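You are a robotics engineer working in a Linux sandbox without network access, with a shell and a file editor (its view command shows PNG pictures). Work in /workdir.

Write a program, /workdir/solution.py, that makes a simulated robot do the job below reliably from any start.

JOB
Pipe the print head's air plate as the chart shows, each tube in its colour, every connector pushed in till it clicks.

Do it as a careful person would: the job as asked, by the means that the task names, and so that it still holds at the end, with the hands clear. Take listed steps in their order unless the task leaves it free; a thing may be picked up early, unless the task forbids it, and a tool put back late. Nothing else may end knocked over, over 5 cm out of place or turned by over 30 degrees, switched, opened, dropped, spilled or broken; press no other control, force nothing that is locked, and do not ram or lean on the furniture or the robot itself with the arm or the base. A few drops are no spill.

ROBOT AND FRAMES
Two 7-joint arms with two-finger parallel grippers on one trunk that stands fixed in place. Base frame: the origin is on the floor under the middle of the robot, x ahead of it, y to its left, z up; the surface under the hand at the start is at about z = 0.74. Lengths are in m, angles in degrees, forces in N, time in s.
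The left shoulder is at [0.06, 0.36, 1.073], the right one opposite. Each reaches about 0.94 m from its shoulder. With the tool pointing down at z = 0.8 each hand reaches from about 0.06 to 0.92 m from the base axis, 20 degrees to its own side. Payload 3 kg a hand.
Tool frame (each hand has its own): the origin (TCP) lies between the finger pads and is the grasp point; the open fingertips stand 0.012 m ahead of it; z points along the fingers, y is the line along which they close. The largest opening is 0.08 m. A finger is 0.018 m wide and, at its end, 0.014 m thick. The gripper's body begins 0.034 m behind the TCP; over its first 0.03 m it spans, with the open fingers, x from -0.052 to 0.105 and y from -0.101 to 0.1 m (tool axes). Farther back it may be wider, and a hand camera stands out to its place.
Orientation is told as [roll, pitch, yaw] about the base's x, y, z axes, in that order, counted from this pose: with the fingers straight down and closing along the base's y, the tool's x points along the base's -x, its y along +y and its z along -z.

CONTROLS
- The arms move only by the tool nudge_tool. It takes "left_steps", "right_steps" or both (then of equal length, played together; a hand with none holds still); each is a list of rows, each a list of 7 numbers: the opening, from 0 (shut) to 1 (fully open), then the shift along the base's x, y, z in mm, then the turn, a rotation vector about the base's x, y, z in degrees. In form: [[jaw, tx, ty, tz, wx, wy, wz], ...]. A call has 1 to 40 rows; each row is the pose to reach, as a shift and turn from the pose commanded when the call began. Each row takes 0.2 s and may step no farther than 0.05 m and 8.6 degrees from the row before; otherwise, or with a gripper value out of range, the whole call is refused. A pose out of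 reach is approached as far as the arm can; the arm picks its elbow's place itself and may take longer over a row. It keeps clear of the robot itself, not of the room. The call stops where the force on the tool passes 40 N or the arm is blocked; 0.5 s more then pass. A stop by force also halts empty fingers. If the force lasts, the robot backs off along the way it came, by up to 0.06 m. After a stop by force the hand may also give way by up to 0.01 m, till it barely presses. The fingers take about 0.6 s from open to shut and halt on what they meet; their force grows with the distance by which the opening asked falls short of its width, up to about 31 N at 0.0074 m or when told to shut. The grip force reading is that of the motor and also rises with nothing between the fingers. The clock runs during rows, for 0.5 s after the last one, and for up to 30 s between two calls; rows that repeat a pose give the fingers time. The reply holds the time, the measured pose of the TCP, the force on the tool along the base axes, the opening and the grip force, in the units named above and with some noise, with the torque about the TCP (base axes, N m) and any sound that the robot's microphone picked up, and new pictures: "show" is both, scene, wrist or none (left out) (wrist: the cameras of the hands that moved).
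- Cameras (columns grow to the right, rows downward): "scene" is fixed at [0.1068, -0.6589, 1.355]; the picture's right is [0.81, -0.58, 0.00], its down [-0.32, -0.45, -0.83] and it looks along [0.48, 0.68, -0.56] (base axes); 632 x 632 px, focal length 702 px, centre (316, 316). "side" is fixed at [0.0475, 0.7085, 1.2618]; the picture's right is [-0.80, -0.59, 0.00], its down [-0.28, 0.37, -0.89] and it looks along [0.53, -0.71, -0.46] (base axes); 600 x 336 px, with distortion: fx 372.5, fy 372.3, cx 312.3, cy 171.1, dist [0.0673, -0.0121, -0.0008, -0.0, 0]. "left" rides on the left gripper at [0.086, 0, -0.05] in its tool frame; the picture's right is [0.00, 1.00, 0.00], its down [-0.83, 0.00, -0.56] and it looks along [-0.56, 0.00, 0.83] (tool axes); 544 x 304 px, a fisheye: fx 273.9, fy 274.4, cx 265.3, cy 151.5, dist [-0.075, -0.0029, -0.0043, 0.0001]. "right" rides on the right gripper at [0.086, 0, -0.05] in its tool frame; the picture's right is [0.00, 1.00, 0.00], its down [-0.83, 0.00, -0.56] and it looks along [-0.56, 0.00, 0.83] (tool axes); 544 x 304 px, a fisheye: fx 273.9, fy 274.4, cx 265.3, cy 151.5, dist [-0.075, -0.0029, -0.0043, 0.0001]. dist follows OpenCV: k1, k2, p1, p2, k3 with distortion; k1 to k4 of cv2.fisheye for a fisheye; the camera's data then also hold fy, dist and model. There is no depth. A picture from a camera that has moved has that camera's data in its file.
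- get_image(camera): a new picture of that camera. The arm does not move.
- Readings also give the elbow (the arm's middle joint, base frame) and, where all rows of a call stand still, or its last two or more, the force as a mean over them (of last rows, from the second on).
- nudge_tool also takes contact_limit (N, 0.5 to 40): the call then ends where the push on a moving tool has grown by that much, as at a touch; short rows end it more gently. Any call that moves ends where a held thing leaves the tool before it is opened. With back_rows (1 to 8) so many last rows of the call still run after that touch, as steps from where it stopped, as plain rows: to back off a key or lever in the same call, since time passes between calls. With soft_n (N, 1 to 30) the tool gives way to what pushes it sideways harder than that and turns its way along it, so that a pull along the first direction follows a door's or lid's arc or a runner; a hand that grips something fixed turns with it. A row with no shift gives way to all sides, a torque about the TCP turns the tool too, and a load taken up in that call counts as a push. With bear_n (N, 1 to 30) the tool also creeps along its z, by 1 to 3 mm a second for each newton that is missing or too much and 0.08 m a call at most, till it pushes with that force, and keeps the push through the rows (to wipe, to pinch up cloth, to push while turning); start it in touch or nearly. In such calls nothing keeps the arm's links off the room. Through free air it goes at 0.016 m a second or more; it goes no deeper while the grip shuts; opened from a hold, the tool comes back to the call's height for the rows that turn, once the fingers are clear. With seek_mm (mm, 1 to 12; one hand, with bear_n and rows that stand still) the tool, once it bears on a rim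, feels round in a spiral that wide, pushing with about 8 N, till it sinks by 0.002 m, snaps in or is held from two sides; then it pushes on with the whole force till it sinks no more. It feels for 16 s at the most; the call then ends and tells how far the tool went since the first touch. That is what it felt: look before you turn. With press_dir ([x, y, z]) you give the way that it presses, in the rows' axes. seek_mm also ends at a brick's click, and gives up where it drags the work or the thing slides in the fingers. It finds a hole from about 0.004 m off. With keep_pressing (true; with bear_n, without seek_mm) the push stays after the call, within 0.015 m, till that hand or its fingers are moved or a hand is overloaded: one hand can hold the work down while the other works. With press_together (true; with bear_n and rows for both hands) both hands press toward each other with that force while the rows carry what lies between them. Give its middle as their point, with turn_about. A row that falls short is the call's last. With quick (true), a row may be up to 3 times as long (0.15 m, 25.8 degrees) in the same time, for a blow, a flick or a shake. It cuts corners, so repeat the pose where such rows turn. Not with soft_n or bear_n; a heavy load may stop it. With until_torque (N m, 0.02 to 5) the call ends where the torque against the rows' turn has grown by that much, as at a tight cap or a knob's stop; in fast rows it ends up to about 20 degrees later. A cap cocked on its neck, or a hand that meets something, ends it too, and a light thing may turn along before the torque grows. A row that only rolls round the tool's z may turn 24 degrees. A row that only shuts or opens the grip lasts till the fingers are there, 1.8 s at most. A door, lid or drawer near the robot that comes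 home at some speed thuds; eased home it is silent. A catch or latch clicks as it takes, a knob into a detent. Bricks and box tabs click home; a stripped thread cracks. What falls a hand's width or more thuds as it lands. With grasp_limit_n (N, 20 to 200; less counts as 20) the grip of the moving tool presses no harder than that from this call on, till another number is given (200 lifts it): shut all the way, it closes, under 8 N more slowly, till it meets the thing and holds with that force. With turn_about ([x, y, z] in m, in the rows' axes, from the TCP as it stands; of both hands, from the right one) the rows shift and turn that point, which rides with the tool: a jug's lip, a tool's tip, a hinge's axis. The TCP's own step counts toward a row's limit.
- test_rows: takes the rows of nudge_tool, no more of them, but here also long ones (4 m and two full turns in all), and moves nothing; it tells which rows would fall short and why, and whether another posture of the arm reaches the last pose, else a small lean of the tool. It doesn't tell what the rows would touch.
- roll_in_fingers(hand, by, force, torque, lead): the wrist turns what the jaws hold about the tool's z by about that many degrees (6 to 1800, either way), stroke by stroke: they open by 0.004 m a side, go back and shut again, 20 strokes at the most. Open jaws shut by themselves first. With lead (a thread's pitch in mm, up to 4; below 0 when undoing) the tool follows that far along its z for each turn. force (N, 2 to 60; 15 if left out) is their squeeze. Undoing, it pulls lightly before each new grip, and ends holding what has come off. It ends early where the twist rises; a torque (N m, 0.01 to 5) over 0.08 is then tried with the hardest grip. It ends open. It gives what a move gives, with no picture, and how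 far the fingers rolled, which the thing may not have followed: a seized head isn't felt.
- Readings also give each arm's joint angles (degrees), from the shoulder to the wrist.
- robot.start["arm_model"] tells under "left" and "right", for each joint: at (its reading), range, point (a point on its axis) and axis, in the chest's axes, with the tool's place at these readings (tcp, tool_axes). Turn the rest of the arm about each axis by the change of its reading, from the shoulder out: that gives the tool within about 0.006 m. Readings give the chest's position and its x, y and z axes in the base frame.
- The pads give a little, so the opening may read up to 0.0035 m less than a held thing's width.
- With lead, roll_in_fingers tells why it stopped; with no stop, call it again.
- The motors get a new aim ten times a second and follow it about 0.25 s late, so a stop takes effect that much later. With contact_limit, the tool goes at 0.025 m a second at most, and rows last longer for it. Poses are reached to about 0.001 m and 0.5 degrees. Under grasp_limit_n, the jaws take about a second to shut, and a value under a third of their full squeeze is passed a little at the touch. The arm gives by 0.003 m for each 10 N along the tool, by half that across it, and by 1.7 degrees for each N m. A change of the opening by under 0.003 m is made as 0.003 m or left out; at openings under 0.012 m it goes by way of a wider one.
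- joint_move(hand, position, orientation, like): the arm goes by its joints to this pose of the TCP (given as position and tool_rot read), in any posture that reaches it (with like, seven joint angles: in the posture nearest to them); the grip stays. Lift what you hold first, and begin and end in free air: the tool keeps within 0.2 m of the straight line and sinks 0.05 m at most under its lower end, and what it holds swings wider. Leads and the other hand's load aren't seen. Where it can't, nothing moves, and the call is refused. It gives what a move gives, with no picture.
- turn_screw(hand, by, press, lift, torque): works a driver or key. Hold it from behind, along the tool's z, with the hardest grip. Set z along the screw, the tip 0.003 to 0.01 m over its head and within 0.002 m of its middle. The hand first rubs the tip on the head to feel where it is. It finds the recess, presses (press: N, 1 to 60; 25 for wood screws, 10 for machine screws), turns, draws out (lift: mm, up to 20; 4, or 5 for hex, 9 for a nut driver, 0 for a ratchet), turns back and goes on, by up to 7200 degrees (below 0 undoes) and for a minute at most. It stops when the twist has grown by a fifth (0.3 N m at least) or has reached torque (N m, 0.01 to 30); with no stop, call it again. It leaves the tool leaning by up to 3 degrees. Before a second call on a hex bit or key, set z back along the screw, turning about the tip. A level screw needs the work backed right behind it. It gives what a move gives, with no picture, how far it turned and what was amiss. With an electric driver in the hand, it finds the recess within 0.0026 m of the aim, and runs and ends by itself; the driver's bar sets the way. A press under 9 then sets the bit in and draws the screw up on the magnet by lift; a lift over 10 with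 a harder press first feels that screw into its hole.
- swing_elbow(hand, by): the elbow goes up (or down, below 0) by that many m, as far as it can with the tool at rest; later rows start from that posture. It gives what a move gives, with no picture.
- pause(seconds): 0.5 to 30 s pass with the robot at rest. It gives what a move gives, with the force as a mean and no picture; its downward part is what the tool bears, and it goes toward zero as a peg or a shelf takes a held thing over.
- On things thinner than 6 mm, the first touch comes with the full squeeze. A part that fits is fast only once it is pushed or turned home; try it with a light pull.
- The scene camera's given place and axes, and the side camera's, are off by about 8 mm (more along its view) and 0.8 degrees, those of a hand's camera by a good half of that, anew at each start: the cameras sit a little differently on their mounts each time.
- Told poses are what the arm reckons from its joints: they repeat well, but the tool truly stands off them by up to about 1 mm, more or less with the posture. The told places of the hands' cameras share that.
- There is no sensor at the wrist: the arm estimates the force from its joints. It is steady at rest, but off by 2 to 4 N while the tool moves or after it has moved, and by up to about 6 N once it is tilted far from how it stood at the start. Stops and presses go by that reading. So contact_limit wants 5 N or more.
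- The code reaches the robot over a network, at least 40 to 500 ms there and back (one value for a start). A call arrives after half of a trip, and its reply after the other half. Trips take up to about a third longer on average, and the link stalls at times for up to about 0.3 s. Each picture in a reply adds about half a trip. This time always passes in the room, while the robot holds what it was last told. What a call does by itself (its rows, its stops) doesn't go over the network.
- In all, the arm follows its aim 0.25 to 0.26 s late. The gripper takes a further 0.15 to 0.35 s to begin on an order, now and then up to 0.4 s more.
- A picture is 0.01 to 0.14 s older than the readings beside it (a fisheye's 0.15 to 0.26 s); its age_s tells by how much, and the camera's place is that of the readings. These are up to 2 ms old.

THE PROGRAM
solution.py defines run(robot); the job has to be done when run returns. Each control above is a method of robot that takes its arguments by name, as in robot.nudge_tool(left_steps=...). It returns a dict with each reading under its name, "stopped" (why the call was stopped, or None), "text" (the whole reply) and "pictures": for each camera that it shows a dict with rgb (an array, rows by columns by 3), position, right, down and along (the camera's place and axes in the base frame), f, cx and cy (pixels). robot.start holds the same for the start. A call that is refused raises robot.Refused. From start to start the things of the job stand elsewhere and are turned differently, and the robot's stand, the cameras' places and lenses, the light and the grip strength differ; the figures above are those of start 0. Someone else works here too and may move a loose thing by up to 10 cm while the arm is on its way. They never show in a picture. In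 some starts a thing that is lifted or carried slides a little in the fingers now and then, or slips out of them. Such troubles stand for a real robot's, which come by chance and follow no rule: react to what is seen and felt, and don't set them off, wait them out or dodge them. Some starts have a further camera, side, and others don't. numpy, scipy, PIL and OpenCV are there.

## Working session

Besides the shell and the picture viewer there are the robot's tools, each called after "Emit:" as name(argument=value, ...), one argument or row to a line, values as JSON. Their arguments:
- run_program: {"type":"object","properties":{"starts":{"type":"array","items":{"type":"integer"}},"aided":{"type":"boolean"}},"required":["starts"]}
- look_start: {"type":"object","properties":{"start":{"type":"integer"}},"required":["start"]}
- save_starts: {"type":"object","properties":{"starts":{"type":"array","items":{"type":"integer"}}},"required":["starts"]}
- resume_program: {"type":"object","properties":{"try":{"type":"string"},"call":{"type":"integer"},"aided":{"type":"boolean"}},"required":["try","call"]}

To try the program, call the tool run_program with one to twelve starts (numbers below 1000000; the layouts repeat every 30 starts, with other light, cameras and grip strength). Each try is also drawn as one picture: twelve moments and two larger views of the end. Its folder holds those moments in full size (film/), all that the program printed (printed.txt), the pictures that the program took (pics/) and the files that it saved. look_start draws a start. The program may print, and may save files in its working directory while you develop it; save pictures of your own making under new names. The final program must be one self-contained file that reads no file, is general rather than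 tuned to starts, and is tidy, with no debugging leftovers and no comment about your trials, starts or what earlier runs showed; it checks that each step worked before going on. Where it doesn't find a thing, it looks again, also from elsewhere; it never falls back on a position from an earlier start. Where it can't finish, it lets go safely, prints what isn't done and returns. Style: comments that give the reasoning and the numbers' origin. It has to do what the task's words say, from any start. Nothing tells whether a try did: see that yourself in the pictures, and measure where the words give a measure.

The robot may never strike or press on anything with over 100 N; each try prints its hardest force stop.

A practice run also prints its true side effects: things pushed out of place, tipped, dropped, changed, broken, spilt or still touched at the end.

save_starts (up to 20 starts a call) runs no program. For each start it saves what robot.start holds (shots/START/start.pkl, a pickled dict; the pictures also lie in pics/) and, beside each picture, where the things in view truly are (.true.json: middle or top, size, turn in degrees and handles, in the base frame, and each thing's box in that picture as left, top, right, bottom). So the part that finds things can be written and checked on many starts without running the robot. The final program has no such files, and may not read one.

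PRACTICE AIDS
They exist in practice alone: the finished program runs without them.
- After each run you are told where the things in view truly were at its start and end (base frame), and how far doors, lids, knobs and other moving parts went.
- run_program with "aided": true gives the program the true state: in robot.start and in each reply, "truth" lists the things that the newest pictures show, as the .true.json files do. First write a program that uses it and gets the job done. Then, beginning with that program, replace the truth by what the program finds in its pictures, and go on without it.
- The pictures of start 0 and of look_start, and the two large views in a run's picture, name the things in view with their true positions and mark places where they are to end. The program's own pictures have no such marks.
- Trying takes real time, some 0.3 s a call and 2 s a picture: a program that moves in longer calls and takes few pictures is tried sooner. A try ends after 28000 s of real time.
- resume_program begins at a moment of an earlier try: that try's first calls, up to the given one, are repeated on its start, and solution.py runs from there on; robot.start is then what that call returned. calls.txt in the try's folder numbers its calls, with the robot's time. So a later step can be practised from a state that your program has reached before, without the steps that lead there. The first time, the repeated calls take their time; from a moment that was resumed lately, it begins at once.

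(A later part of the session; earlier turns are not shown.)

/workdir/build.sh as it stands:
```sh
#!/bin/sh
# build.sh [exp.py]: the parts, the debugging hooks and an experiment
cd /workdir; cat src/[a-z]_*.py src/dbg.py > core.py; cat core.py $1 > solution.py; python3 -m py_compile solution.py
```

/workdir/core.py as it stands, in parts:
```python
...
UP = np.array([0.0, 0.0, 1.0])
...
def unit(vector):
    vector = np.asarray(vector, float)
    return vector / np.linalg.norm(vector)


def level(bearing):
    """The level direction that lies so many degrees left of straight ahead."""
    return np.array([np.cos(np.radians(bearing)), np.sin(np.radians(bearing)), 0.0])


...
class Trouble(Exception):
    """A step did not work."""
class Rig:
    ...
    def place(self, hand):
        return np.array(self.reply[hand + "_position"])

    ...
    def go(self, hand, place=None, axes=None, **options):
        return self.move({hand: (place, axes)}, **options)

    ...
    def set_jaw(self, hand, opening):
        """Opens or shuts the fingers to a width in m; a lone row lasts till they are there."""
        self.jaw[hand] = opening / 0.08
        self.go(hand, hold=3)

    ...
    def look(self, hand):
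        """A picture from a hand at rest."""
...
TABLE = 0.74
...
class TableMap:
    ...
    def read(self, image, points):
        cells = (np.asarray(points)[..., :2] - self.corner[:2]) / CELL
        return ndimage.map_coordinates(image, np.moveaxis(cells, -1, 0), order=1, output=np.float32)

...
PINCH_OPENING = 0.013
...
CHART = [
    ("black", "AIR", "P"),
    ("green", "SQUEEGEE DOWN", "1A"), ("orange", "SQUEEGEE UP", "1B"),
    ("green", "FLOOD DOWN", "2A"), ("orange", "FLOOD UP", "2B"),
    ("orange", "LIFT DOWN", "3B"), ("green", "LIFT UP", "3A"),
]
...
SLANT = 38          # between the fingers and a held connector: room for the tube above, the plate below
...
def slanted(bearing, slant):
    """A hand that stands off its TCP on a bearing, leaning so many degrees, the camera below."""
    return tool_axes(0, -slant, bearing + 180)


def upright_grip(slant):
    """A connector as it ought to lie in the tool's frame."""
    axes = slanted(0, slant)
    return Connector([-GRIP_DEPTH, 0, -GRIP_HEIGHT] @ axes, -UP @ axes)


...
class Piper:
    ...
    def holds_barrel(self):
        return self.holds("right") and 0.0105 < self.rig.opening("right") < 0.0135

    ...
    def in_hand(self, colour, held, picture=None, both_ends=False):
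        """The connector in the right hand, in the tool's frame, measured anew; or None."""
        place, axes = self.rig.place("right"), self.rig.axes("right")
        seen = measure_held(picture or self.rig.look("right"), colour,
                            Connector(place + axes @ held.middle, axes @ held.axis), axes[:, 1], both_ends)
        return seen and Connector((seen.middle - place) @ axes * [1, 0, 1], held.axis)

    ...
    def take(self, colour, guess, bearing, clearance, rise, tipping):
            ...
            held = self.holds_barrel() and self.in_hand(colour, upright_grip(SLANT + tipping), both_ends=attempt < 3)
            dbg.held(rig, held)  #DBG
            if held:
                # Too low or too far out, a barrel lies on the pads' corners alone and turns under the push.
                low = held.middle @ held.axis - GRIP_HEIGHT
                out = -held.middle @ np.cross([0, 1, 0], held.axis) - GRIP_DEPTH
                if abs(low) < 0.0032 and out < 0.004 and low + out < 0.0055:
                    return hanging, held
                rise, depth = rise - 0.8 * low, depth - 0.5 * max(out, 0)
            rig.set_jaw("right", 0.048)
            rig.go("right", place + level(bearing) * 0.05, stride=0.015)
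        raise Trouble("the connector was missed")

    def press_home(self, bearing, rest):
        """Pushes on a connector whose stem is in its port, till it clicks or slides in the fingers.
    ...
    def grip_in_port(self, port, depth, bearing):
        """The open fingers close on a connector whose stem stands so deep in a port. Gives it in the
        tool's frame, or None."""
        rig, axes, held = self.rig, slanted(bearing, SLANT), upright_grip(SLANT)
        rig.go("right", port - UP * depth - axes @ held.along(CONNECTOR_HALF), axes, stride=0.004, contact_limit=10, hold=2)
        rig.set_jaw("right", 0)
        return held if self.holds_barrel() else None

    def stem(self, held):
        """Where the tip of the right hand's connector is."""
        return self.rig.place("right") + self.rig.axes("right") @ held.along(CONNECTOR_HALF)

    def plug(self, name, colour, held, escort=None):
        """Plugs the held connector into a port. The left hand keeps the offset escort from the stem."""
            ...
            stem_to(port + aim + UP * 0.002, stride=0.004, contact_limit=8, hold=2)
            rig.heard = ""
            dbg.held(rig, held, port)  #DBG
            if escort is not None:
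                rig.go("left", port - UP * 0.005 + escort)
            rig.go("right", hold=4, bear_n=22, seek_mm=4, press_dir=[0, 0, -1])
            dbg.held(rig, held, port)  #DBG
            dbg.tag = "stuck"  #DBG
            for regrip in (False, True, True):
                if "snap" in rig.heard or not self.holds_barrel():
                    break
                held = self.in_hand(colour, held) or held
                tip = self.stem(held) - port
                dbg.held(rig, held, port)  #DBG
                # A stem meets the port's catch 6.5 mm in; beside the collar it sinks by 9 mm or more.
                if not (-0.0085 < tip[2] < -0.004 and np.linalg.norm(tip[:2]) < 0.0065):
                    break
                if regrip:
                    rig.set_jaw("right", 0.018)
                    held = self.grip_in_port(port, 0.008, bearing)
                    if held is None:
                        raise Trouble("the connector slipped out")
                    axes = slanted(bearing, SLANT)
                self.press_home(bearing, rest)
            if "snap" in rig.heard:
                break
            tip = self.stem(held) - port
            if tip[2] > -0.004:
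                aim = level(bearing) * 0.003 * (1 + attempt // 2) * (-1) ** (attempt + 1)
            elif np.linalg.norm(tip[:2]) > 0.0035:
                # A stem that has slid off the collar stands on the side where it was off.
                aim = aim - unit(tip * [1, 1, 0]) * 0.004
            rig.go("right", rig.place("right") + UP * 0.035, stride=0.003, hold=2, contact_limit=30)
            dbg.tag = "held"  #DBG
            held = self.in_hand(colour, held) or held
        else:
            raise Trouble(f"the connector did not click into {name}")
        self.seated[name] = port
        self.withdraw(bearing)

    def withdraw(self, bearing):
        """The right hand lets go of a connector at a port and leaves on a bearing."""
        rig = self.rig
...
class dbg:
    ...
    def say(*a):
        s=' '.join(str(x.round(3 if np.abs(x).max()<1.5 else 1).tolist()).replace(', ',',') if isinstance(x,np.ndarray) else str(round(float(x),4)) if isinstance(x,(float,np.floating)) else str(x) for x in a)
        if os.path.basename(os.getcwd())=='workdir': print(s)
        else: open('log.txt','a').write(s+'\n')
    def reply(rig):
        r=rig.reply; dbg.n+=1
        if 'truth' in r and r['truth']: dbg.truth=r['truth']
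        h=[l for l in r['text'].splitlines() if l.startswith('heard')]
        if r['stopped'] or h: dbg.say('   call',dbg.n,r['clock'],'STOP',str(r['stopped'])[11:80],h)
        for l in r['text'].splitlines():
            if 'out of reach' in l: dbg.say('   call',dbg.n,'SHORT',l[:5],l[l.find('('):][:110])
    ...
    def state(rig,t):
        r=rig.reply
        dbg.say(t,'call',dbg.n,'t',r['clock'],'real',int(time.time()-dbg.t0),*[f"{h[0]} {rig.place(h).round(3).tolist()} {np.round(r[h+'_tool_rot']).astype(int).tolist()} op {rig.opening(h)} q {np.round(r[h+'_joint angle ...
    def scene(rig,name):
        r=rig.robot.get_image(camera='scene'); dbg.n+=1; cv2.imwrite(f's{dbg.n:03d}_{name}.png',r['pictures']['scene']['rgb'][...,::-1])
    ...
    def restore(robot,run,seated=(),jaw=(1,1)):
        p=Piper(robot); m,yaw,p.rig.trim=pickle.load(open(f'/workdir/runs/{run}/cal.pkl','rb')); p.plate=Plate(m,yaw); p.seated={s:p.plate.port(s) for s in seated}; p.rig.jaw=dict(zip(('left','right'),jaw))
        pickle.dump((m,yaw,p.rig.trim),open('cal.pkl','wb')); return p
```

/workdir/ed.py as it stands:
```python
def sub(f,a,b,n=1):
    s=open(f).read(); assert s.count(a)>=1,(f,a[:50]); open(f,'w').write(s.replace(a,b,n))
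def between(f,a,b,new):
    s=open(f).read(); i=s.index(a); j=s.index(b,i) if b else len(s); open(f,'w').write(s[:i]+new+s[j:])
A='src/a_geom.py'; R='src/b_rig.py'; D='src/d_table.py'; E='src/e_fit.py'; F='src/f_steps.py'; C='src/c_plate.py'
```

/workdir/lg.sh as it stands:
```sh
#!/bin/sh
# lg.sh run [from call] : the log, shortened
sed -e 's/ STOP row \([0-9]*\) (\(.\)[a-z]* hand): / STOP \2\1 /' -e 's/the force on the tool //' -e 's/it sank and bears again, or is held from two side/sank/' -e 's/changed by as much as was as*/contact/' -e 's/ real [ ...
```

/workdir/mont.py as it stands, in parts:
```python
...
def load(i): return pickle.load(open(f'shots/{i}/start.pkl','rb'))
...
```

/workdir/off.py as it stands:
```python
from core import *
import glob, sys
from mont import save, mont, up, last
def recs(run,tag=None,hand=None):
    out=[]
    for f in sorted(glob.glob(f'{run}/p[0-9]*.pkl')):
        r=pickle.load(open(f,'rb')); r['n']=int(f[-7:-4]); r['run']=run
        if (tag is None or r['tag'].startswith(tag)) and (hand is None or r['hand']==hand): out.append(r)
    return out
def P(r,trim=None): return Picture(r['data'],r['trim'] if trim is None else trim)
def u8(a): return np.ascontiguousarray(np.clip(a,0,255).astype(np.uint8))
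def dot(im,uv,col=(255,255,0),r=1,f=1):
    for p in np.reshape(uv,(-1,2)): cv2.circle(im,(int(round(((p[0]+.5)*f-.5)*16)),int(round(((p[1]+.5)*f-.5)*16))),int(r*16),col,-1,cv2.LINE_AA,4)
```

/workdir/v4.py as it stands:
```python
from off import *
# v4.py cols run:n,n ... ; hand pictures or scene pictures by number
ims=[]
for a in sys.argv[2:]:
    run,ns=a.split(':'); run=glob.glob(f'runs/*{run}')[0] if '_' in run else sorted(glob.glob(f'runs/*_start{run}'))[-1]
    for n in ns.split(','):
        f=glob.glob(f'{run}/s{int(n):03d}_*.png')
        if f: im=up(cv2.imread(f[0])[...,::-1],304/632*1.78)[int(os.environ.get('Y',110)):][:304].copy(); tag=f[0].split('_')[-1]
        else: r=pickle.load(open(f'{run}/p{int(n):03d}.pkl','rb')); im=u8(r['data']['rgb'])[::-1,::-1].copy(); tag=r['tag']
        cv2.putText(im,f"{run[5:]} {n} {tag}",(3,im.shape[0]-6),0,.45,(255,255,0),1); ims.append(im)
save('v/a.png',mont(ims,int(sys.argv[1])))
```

View /workdir/v/a.png

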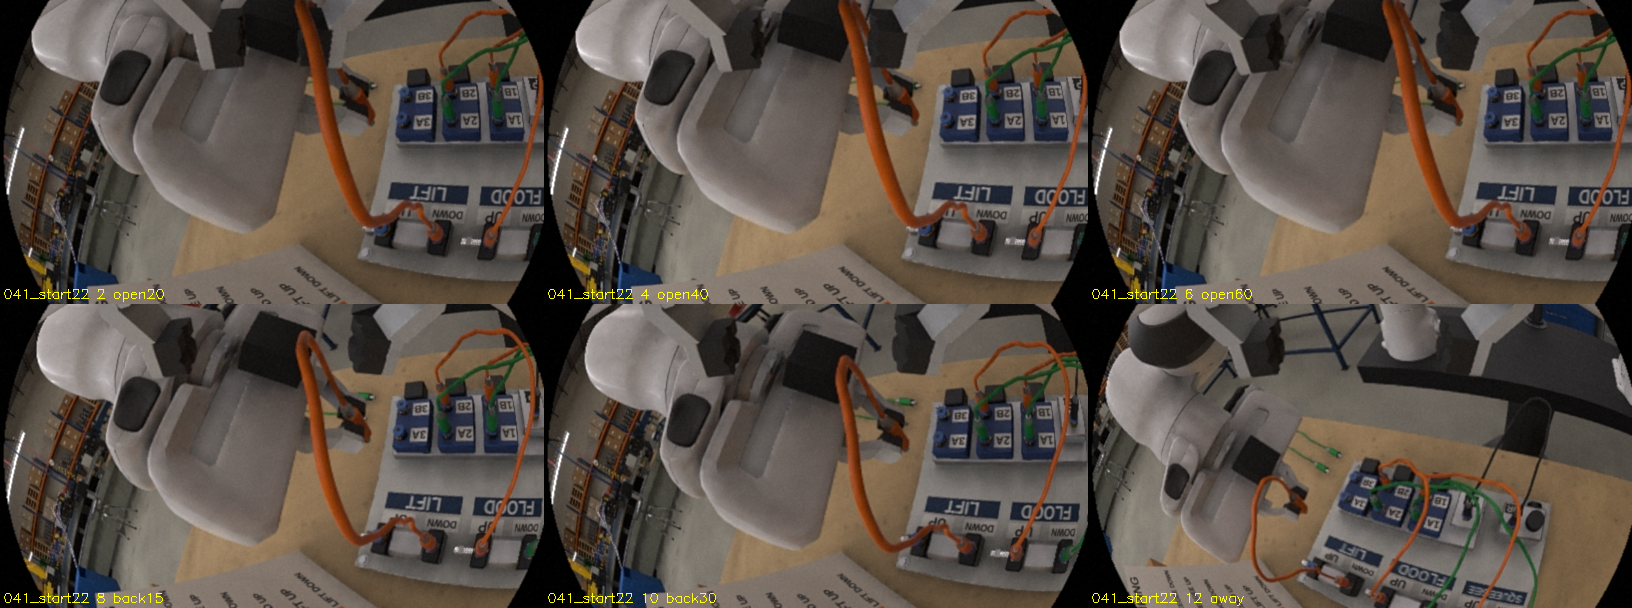

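```bash
cd /workdir && ls runs/043_start31/pics | tail -4; ls runs/043_start31/film | tail -4; cat > vend.py <<'E'
import cv2,glob,sys,json,pickle,numpy as np
# end pictures of a run, cropped round the plate
ims=[]
for d in sorted(glob.glob(f'runs/{sys.argv[1]}_start*')):
    im=cv2.imread(sorted(glob.glob(d+'/s*_end.png'))[-1]); c=json.load(open(sorted(f for f in glob.glob(d+'/pics/*scene.json'))[-1]))
    m=pickle.load(open(d+'/cal.pkl','rb'))[0]+[0,0,.02]-np.array(c['position']); z=m@c['along']; cx,cy=int(c['cx']+c['f']*(m@c['right'])/z),int(c['cy']+c['f']*(m@c['down'])/z)
    w=int(c['f']*.21/z); k=np.pad(im,((300,300),(300,300),(0,0)))[cy+300-int(w*.8):cy+300+int(w*.8),cx+300-w:cx+300+w]
    k=cv2.resize(k,(410,328),interpolation=cv2.INTER_CUBIC); cv2.putText(k,d[5:],(3,15),0,.5,(0,255,255),1); ims.append(k)
while len(ims)%4: ims.append(ims[0]*0)
cv2.imwrite('v/a.png',np.vstack([np.hstack(ims[i:i+4]) for i in range(0,len(ims),4)]))
E
python3 vend.py 043
```

```text
741_scene.json
741_scene.png
742_scene.json
742_scene.png
08_1062s.png
09_1270s.png
10_1566s.png
11_1591s.png
```

View /workdir/v/a.png

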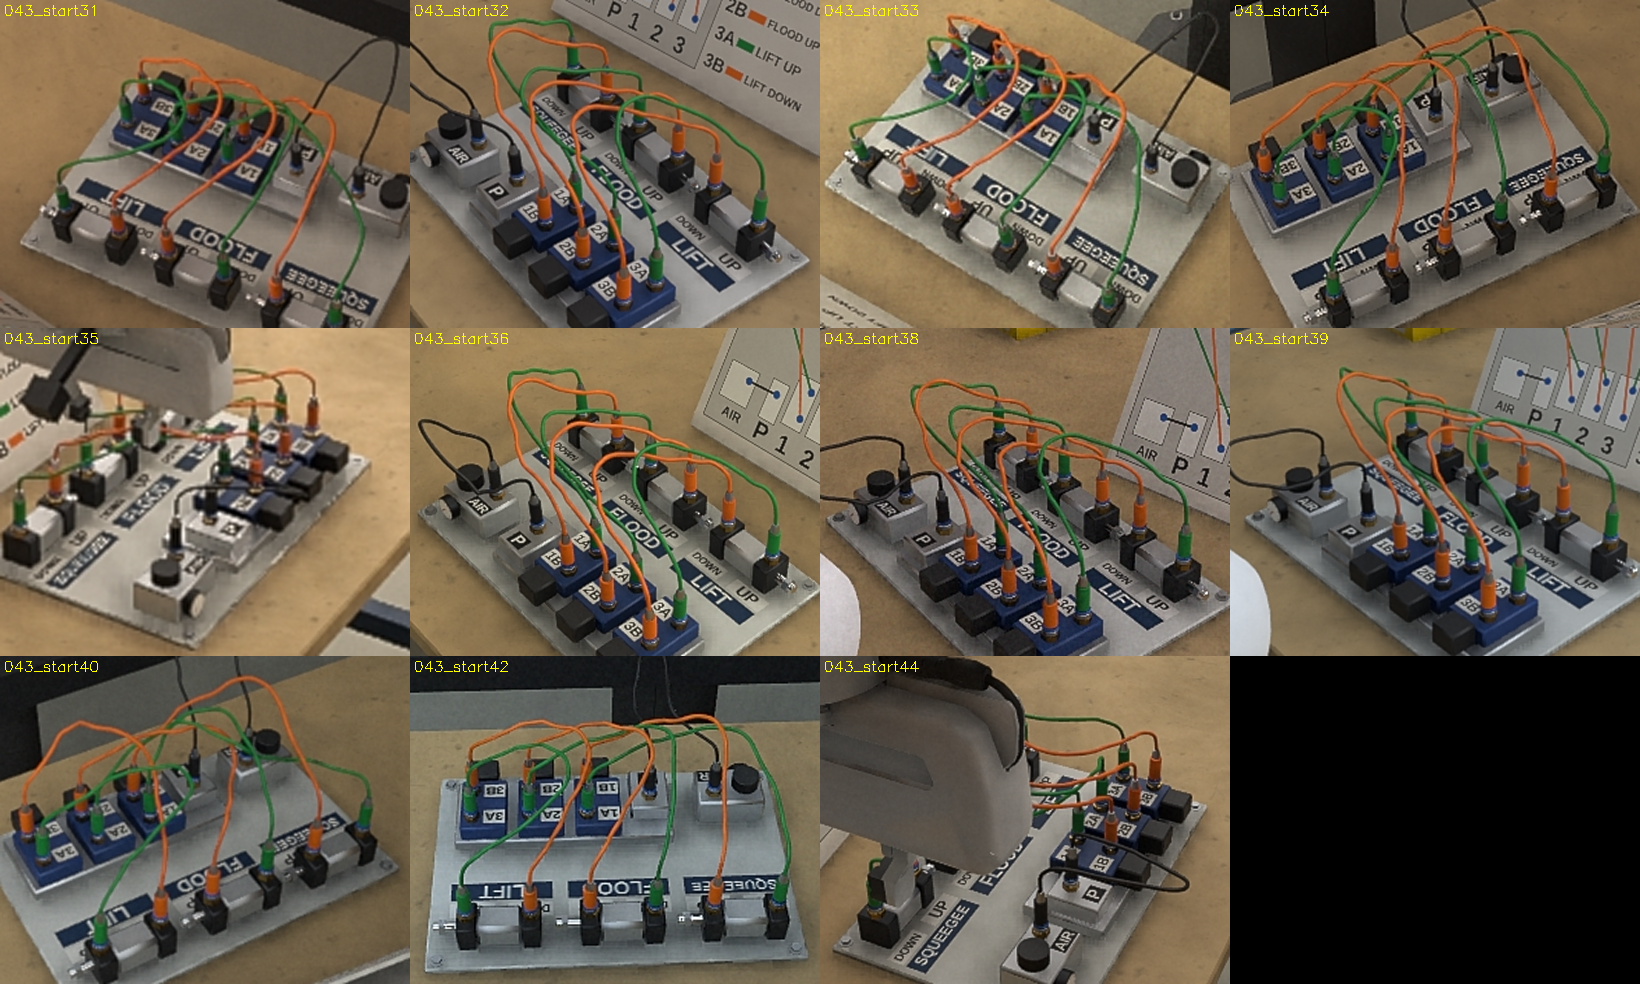

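```bash
cd /workdir && cat > t51.py <<'E'
import re,glob,sys
import numpy as np
rows=[]
for d in sorted(sum([glob.glob(f'runs/{r}_start*') for r in sys.argv[1:]],[])):
    L=open(d+'/log.txt').read().splitlines()
    for i,l in enumerate(L):
        if 'it sank' in l and 'snap' not in l:
            t=[re.search(r'held (\d+) \[(.*?),(.*?)\] tip \[(.*?),(.*?),(.*?)\]',x) for x in L[i+1:i+3]]
            if not all(t): continue
            a,b=[np.array(list(map(float,m.groups()))) for m in t]
            nxt=' '.join(L[i+3:i+6]); m=re.search(r'pressed \d+ (\d+) \S+ (\S+) ?(snap)?',nxt)
            res=('OK' if m.group(3) else 'fail')+f' {m.group(1)} {m.group(2)}' if m and 'tip' not in nxt[:m.start()] else 'lifted'
            rows.append((-b[5],f"{d[5:].replace('_start','/')}:{int(b[0])} seek {np.hypot(a[3],a[4]):.1f}/{-a[5]:.1f} seen {np.hypot(b[3],b[4]):.1f}/{-b[5]:.1f} {res}"))
for _,r in sorted(rows): print(r)
E
python3 t51.py 039 043 | paste - - | column -t -s$'\t'; python3 v5.py 2>&1 | tail -1; cat v5.py
```

```text
IndexError: list index out of range
from off import *
# v5.py cols start:n,n ... ; the held connector, enlarged
ims=[]
for a in sys.argv[2:]:
    run,ns=a.split(':'); run=f'runs/{run}' if '_' in run else sorted(glob.glob(f'runs/*_start{run}'))[-1]
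    for n in ns.split(','):
        n=max(k for k in range(int(n)+1) if os.path.exists(f'{run}/p{k:03d}.pkl')); r=pickle.load(open(f'{run}/p{n:03d}.pkl','rb')); im=up(u8(r['data']['rgb']*1.25)[::-1,::-1][:150,214:344].copy(),2)
        cv2.putText(im,f"{run[14:]} {n} {r['tag']}",(3,im.shape[0]-6),0,.45,(255,255,0),1); ims.append(im)
save('v/a.png',mont(ims,int(sys.argv[1])))bash: column: command not found
```

```bash
cd /workdir && python3 t51.py 039 043 | sed 's/^0//; s/seek //; s/seen //' | paste -d'|' - - - ; python3 v5.py 6 043_start40:540,547,549,555,557,561,567,599,605,611 043_start44:$(grep 'held none' runs/043_start44/log.txt | awk '{print $3}' | head -8 | paste -sd,)
```

```text
39/11:410 0.5/5.3 1.3/4.7 OK 24 -4.0|39/0:470 2.7/5.7 5.0/4.8 OK 19 -5.2|43/40:555 5.6/5.7 7.4/5.1 lifted
39/13:233 3.6/5.7 0.9/5.2 OK 23 -4.7|43/40:605 5.8/5.4 6.9/5.2 lifted|39/0:428 2.9/5.5 6.5/5.3 OK 19 -4.2
39/11:634 1.0/5.5 1.0/5.5 OK 24 -4.4|39/15:414 2.2/5.9 3.0/5.6 OK 24 -3.2|43/35:249 1.8/6.1 1.7/5.6 OK 23 -3.3
43/33:665 1.3/6.2 1.0/5.8 OK 24 -2.9|43/42:70 0.5/5.6 0.5/5.8 OK 24 -3.9|39/11:671 0.4/6.4 1.6/6.0 OK 23 -3.9
39/13:574 0.6/5.9 0.2/6.0 OK 24 -3.3|43/32:642 0.2/6.3 0.9/6.0 OK 24 -4.2|43/34:627 2.6/5.9 2.3/6.0 OK 24 -3.4
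43/42:156 1.4/6.1 1.4/6.0 OK 24 -3.8|39/7:344 1.0/6.1 1.0/6.1 OK 24 -3.8|39/13:459 0.4/6.3 1.2/6.2 OK 23 -3.1
39/22:554 0.8/6.5 2.3/6.2 OK 23 -3.4|39/25:169 1.6/6.1 1.1/6.2 OK 23 -3.0|43/32:413 0.9/6.3 1.4/6.2 OK 23 -2.9
43/31:66 0.8/6.4 0.5/6.3 OK 20 -3.2|39/0:342 0.6/6.8 1.1/6.5 OK 24 -2.9|43/36:410 0.8/6.5 0.8/6.5 OK 23 -3.0
43/38:69 0.7/6.3 0.7/6.5 OK 24 -2.0|43/42:325 0.6/6.5 1.4/6.5 OK 24 -3.7|39/0:59 2.0/6.4 2.0/6.6 OK 22 -3.4
43/40:301 0.2/6.4 0.8/6.6 OK 23 -3.5|39/22:88 2.2/6.7 2.6/6.7 OK 23 -3.4|39/7:306 1.3/6.7 1.3/6.7 OK 24 -2.3
43/33:87 1.3/6.8 1.3/6.7 OK 23 -2.4|43/36:59 0.8/6.6 1.1/6.7 OK 24 -4.4|43/40:87 1.4/6.8 1.1/6.7 OK 22 -2.7
43/44:220 0.4/6.7 0.4/6.8 OK 24 -3.2|43/38:573 1.3/7.5 0.7/7.0 OK 24 -1.5|43/31:263 1.5/7.5 3.4/7.1 OK 24 -2.2
43/44:279 2.8/7.4 3.4/7.1 OK 24 -1.6|43/32:86 1.0/7.2 1.0/7.3 OK 23 -2.9|43/33:175 1.0/8.1 1.8/7.3 OK 24 -2.2
43/33:279 1.8/7.3 3.8/7.3 OK 24 -2.1|43/38:102 1.1/7.3 1.1/7.3 OK 24 -2.0|43/32:251 0.9/8.0 3.1/7.4 OK 24 -1.2
43/34:405 0.3/7.6 2.1/7.4 OK 24 -1.6|43/38:158 0.7/7.4 0.6/7.4 OK 24 -1.5|43/35:165 0.9/8.2 2.0/7.5 OK 23 -2.2
39/0:147 0.4/7.8 2.8/7.6 OK 24 -2.0|43/32:449 0.1/8.1 1.6/7.7 OK 24 -1.5|43/33:550 2.0/8.0 2.8/7.7 OK 24 -1.5
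39/22:262 0.3/8.3 1.5/7.8 OK 24 -1.1|39/7:138 0.4/7.5 0.4/7.8 OK 24 -2.6|43/39:548 0.2/8.6 1.1/7.9 OK 24 -1.2
39/13:177 1.7/8.7 0.7/8.0 OK 24 -1.6|39/19:301 0.6/7.9 0.3/8.0 OK 24 -2.4|43/44:153 0.4/8.3 2.3/8.0 OK 24 -1.6
43/40:611 4.6/8.7 2.4/8.1 fail 0 -0.5|39/0:671 0.8/8.5 2.7/8.2 OK 24 -1.0|39/15:665 0.6/8.7 2.1/8.2 OK 24 -1.9
43/38:689 0.9/8.2 0.9/8.3 OK 24 -1.0|43/40:567 4.7/8.5 4.3/8.3 fail 0 -0.7|39/22:547 1.0/8.9 2.7/8.5 lifted
43/31:59 0.2/8.3 0.2/8.5 lifted|43/38:194 1.3/8.8 0.6/8.5 lifted|43/44:68 0.8/8.2 0.8/8.5 OK 24 -0.9
39/22:147 0.2/9.1 0.2/9.2 lifted|43/42:63 0.4/7.4 0.4/9.8 lifted|43/40:561 10.0/22.3 11.7/22.7 lifted
```

View /workdir/v/a.png

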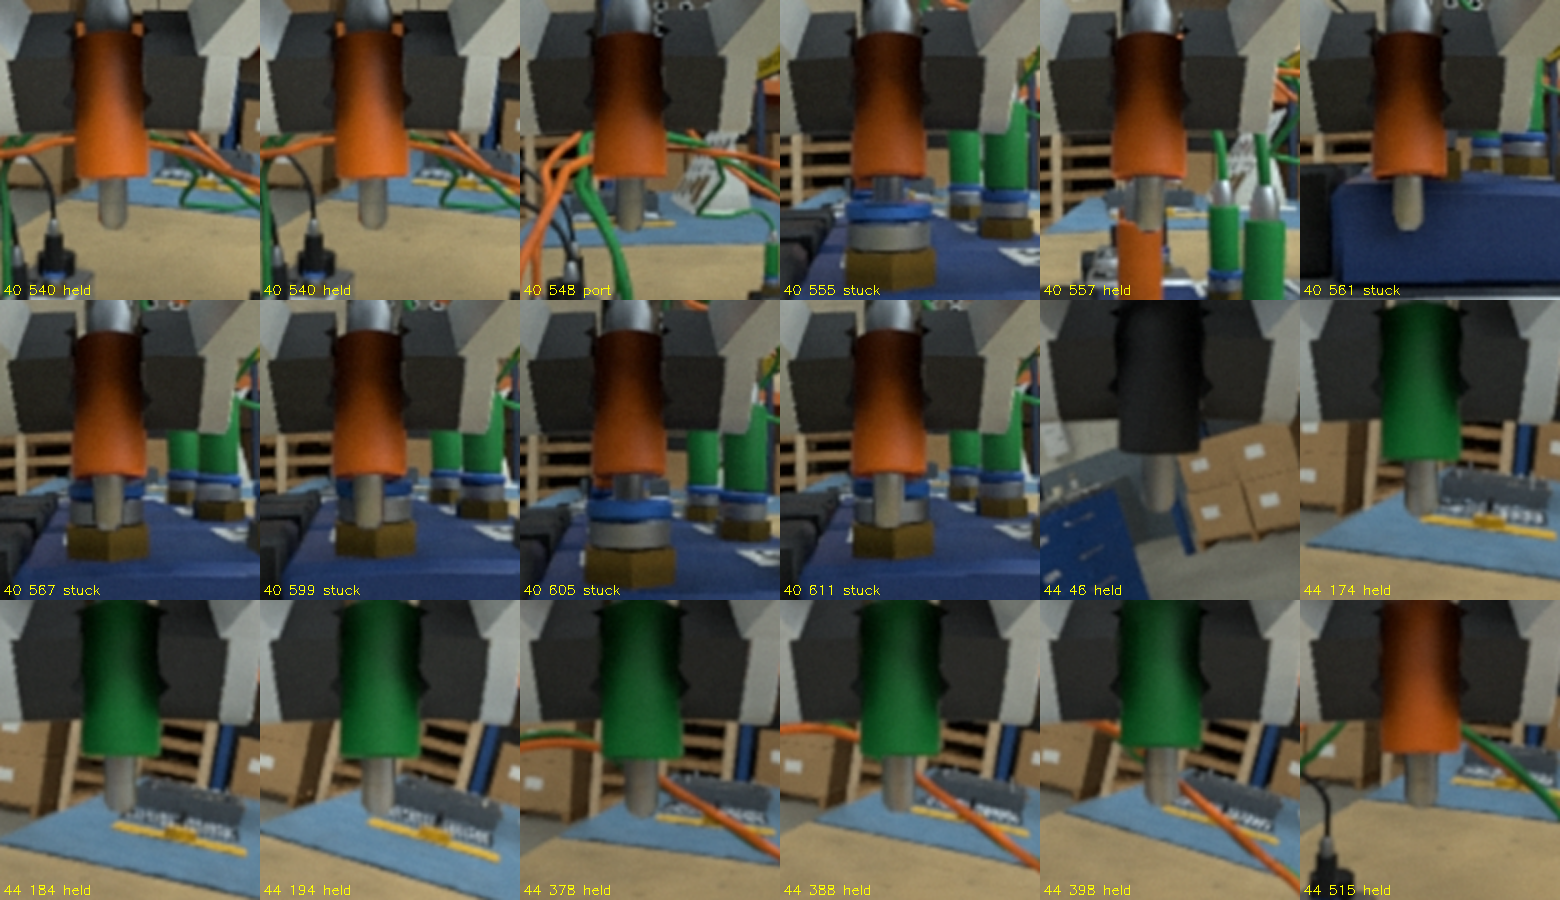

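```bash
cd /workdir && python3 - <<'E'
from ed import *
between(F,'''            for regrip in (False, True, True):''','''            rig.go("right", rig.place("right") + UP * 0.035, stride=0.003''','''            tip = self.stem(held) - port
            aside, depth = tip * [1, 1, 0], -tip[2]
            # A stem meets the port's catch 6.5 mm in, and a barrel that slides in the fingers makes that
            # seem up to 10 mm. Beside the collar it sinks by 8 mm or more, and stands well off.
            if 0.004 < depth < (0.0105 if np.linalg.norm(aside) < 0.0035 else 0.0075):
                for regrip in (False, True, True):
                    if "snap" in rig.heard or not self.holds_barrel():
                        break
                    if regrip:
                        held = self.in_hand(colour, held) or held
                        dbg.held(rig, held, port)  #DBG
                        # Only a stem that surely stands in the port is let go of.
                        if not 0.004 < (port - self.stem(held))[2] < 0.0075:
                            break
                        rig.set_jaw("right", 0.018)
                        held = self.grip_in_port(port, 0.008, bearing)
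                        if held is None:
                            raise Trouble("the connector slipped out")
                        axes, aside = slanted(bearing, SLANT), np.zeros(3)
                    self.press_home(bearing, rest)
            if "snap" in rig.heard:
                break
            # The stem has stayed on the collar, or was in the port, or has slid off on the side where it was off.
            if depth < 0.004:
                aim = level(bearing) * 0.003 * (1 + attempt // 2) * (-1) ** (attempt + 1)
            elif depth < 0.0075:
                aim = aside
            elif np.linalg.norm(aside) > 0.002:
                aim = aim - unit(aside) * 0.004
''')
sub(F,'''                rise, depth = rise - 0.8 * low, depth - 0.5 * max(out, 0)
''','''                rise, depth = rise - 0.8 * low, depth - 0.5 * max(out, 0)
            elif self.holds_barrel():
                rise += 0.001       # the barrel's top may lie past the picture's edge
''')
E
sed -n 24,36p runs/043_start39/calls.txt | tr '\n' ';'
cat > exp.py <<'E'
def run(robot):
    p=dbg.restore(robot,'043_start39',jaw=(PINCH_OPENING/.08,1)); rig=p.rig
    dbg.state(rig,'a'); pt=rig.place('left'); ax=rig.axes('left')
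    rig.go('left',[*pt[:2],TABLE+.009],ax,stride=0.001,contact_limit=6)
    dbg.say(rig.reply['text']); rig.look('left'); dbg.scene(rig,'x')
E
./build.sh exp.py; head -7 runs/043_start39/log.txt | cut -c1-260
```

```text
24 47.7 s nudge_tool;25 48.1 s get_image;26 50.6 s nudge_tool;27 52.2 s nudge_tool;28 54.4 s nudge_tool;29 56.4 s nudge_tool;30 56.7 s get_image;31 59.5 s nudge_tool;32 61.8 s nudge_tool;33 63.6 s nudge_tool;34 65.5 s nudge_tool;35 68.9 s nudge_tool;36 70.3 s nudge_tool;calibrated 79 0.11 [0.529,-0.118,0.796,-0.059] [-0.4,-1.9,-4.6,6.5,-0.9,2.5] [1.4,2.1,3.8,-1.1,-1.4,-2.9]
== AIR call 23 t 45.1 real 35 l [0.46,0.36,1.12] [0,0,-90] op 0.0799 q [0,-28,0,140,0,68,-90] r [0.46,-0.2,1.12] [0,-10,90] op 0.0799 q [13,-24,5,137,13,65,-78]
  best left black 0.0 [0.358,0.261,0.744] -73.9533 0.118
  over -1.0 0.81
   call 32 61.8 STOP row 8 (left hand): the force on the tool passed its limit at 40 N (th []
  pinched call 33 t 63.6 real 50 l [0.356,0.261,0.752] [0,0,-74] op 0.0025 q [18,18,-3,167,-11,-5,-48] r [0.46,-0.2,1.12] [0,-10,90] op 0.0799 q [13,-24,4,137,13,65,-78]
  locate 43 off [-1.1,-4.7,0.0] tilt [-0.7,-2.4] 0.78 0.91 
```

Emit:
resume_program(
  try="043_start39",
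  call=31,
)

```text
start 39: the program ran to its end; ended at 63 s after 3 calls; force stops 1, the hardest at 41 N; side effects: none; picture: runs/044_start39/film.png
truly, at the start (base frame, m): black air tube middle [0.337, 0.242, 0.743]; black tube connector middle [0.339, 0.138, 0.746], turned 31.0 degrees; black tube connector middle [0.378, 0.146, 0.746], turned -178.0 degrees; green air tube middle [0.656, 0.275, 0.743]; green tube connector middle [0.625, 0.175, 0.746], turned 13.0 degrees; green tube connector middle [0.664, 0.17, 0.746], turned 163.0 degrees; orange air tube middle [0.517, 0.25, 0.745]; orange tube connector middle [0.54, 0.144, 0.746], turned 23.0 degrees; orange tube connector middle [0.578, 0.167, 0.746], turned 29.0 degrees; green air tube middle [0.39, -0.498, 0.743]; green tube connector middle [0.388, -0.393, 0.746], turned 19.0 degrees; green tube connector middle [0.428, -0.4, 0.746], turned 159.0 degrees; orange air tube middle [0.504, -0.47, 0.743]; orange tube connector middle [0.475, -0.369, 0.746], turned 108.0 degrees; orange tube connector middle [0.515, -0.366, 0.746], turned 24.0 degrees; green air tube middle [0.491, 0.273, 0.747]
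truly, at the end (base frame, m): black air tube middle [0.337, 0.242, 0.743]; black tube connector middle [0.339, 0.138, 0.746], turned 31.0 degrees; black tube connector middle [0.378, 0.146, 0.746], turned -178.0 degrees; green air tube middle [0.656, 0.275, 0.743]; green tube connector middle [0.625, 0.175, 0.746], turned 13.0 degrees; green tube connector middle [0.664, 0.17, 0.746], turned 163.0 degrees; orange air tube middle [0.517, 0.25, 0.745]; orange tube connector middle [0.54, 0.144, 0.746], turned 23.0 degrees; orange tube connector middle [0.578, 0.167, 0.746], turned 29.0 degrees; green air tube middle [0.39, -0.498, 0.743]; green tube connector middle [0.388, -0.393, 0.746], turned 19.0 degrees; green tube connector middle [0.428, -0.4, 0.746], turned 159.0 degrees; orange air tube middle [0.504, -0.47, 0.743]; orange tube connector middle [0.475, -0.369, 0.746], turned 108.0 degrees; orange tube connector middle [0.515, -0.366, 0.746], turned 24.0 degrees; green air tube middle [0.491, 0.273, 0.747]
```

```bash
cd /workdir && grep -v "^right\|chest" runs/044_start39/log.txt | cut -c1-260; python3 v4.py 2 044_start39:2,3
```

```text
a call 0 t 59.5 real 33 l [0.357,0.261,0.758] [0,0,-74] op 0.0132 q [18,16,-2,167,-11,-4,-47] r [0.46,-0.2,1.12] [0,-10,90] op 0.0799 q [13,-24,4,137,13,65,-78]
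   call 1 62.0 STOP row 9 (left hand): the force on the tool passed its limit at 41 N (th []
clock: 62.0
left_position: [0.3564, 0.2606, 0.7524]
left_tool_rot: [0.0, -0.1, -73.6]
left_ft_force: [-0.4, -0.7, -0.7]
left_ft_torque: [0.03, 0.05, -0.05]
left_opening: 0.0132
left_grasp_force: 0.0
left_joint angles: [18.4, 17.8, -2.7, 166.9, -10.6, -4.8, -47.1]
left_elbow: [0.2271, 0.3081, 1.349]
left joints allow a turn about the tool's z of: [210.0, -230.0]
stops so far: 1, the hardest at 41 N
stopped in row 9 (left hand): the force on the tool passed its limit at 41 N (the readings are from after the stop); the commanded pose is now the measured one
```

View /workdir/v/a.png

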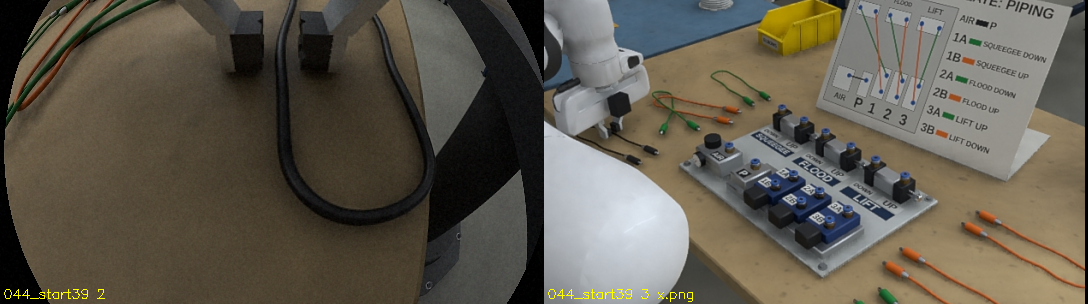

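```bash
cd /workdir && sed -n 539,554p runs/043_start40/calls.txt | tr '\n' ';'
cat > exp.py <<'E'
def run(robot):
    p=dbg.restore(robot,'043_start40',seated=[n for t in CHART[:5] for n in t[1:]]+['LIFT DOWN'],jaw=(.05/.08,0)); rig=p.rig
    dbg.state(rig,'a')
    held=p.in_hand('orange',upright_grip(SLANT+3)); dbg.held(rig,held)
    p.plug('3B','orange',held); dbg.scene(rig,'end')
E
./build.sh exp.py
```

```text
539 1092.9 s nudge_tool;540 1093.0 s get_image;541 1095.0 s nudge_tool;542 1096.8 s nudge_tool;543 1103.8 s nudge_tool;544 1106.7 s nudge_tool;545 1108.1 s joint_move;546 1109.7 s nudge_tool;547 1111.6 s nudge_tool;548 1111.8 s get_image;549 1113.7 s nudge_tool;550 1113.9 s get_image;551 1115.2 s nudge_tool;552 1116.9 s nudge_tool;553 1118.9 s nudge_tool;554 1125.7 s nudge_tool;
```

Emit:
resume_program(
  try="043_start40",
  call=545,
)

```text
start 40: the program ran to its end; ended at 1157 s after 29 calls; force stops 0; side effects: none; picture: runs/045_start40/film.png
truly, at the start (base frame, m): black air tube middle [0.449, 0.393, 0.743]; black tube connector middle [0.408, 0.297, 0.746], turned 7.0 degrees; black tube connector middle [0.447, 0.289, 0.746], turned 158.0 degrees; green air tube middle [0.685, 0.397, 0.743]; green tube connector middle [0.68, 0.293, 0.746], turned 28.0 degrees; green tube connector middle [0.72, 0.299, 0.746], turned 178.0 degrees; orange air tube middle [0.609, 0.35, 0.743]; orange tube connector middle [0.599, 0.246, 0.746], turned 9.0 degrees; orange tube connector middle [0.625, 0.25, 0.746], turned 17.0 degrees; green air tube middle [0.42, -0.315, 0.743]; green tube connector middle [0.404, -0.212, 0.746], turned 26.0 degrees; green tube connector middle [0.445, -0.213, 0.746], turned 166.0 degrees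; orange air tube middle [0.609, -0.338, 0.743]; orange tube connector middle [0.548, -0.253, 0.746], turned 128.0 degrees; orange tube connector middle [0.585, -0.236, 0.746], turned 43.0 degrees; green air tube middle [0.541, 0.43, 0.745]
truly, at the end (base frame, m): black air tube middle [0.455, 0.122, 0.889]; black tube connector middle [0.505, 0.075, 0.81], turned -48.0 degrees; black tube connector middle [0.504, 0.146, 0.81], turned -55.0 degrees; green air tube middle [0.561, 0.042, 0.877]; green tube connector middle [0.53, -0.056, 0.809], turned -58.0 degrees; green tube connector middle [0.657, 0.068, 0.809], turned -113.0 degrees; orange air tube middle [0.553, 0.096, 0.884]; orange tube connector middle [0.493, 0.006, 0.809], turned -94.0 degrees; orange tube connector middle [0.657, 0.126, 0.81], turned -120.0 degrees; green air tube middle [0.42, -0.315, 0.743]; green tube connector middle [0.404, -0.212, 0.746], turned 26.0 degrees; green tube connector middle [0.445, -0.213, 0.746], turned 166.0 degrees; orange air tube middle [0.564, 0.019, 0.876]; orange tube connector middle [0.657, 0.004, 0.809], turned 72.0 degrees; orange tube connector middle [0.493, -0.056, 0.81], turned 105.0 degrees; green air tube middle [0.576, 0.096, 0.867]
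```

```bash
cd /workdir && ./lg.sh 045_start40 30
```

```text
a call 0 t 1108.1 l [0.46,0.36,1.12] [0,0,-90] r [0.591,-0.098,0.92] [-4,-35,103]|held 1 [7.3,-5.4] |port 3B 2 [0.521,-0.389,0.496] [-5.4,-6.5,-6.5]|held 9 [7.2,-6.5] tip [0.489,-0.207,1.252]  |call 10 1125.3 STOP r5 sank|held 10 [7.2,-6.5] tip [1.0,-5.0,-9.6]  |held 14 [6.9,-7.6] tip [-0.3,4.0,2.3]  |call 15 1138.2 STOP r5 sank|held 15 [6.9,-7.6] tip [0.8,6.8,-5.7]  |call 24 1149.6 STOP  ['snap']|pressed 24 19 [-1.6,-2.0,17.6] -4.0 snap|call 25 OFF right 0.0053 0 [0,22,22,138,89,33,-149]|
```

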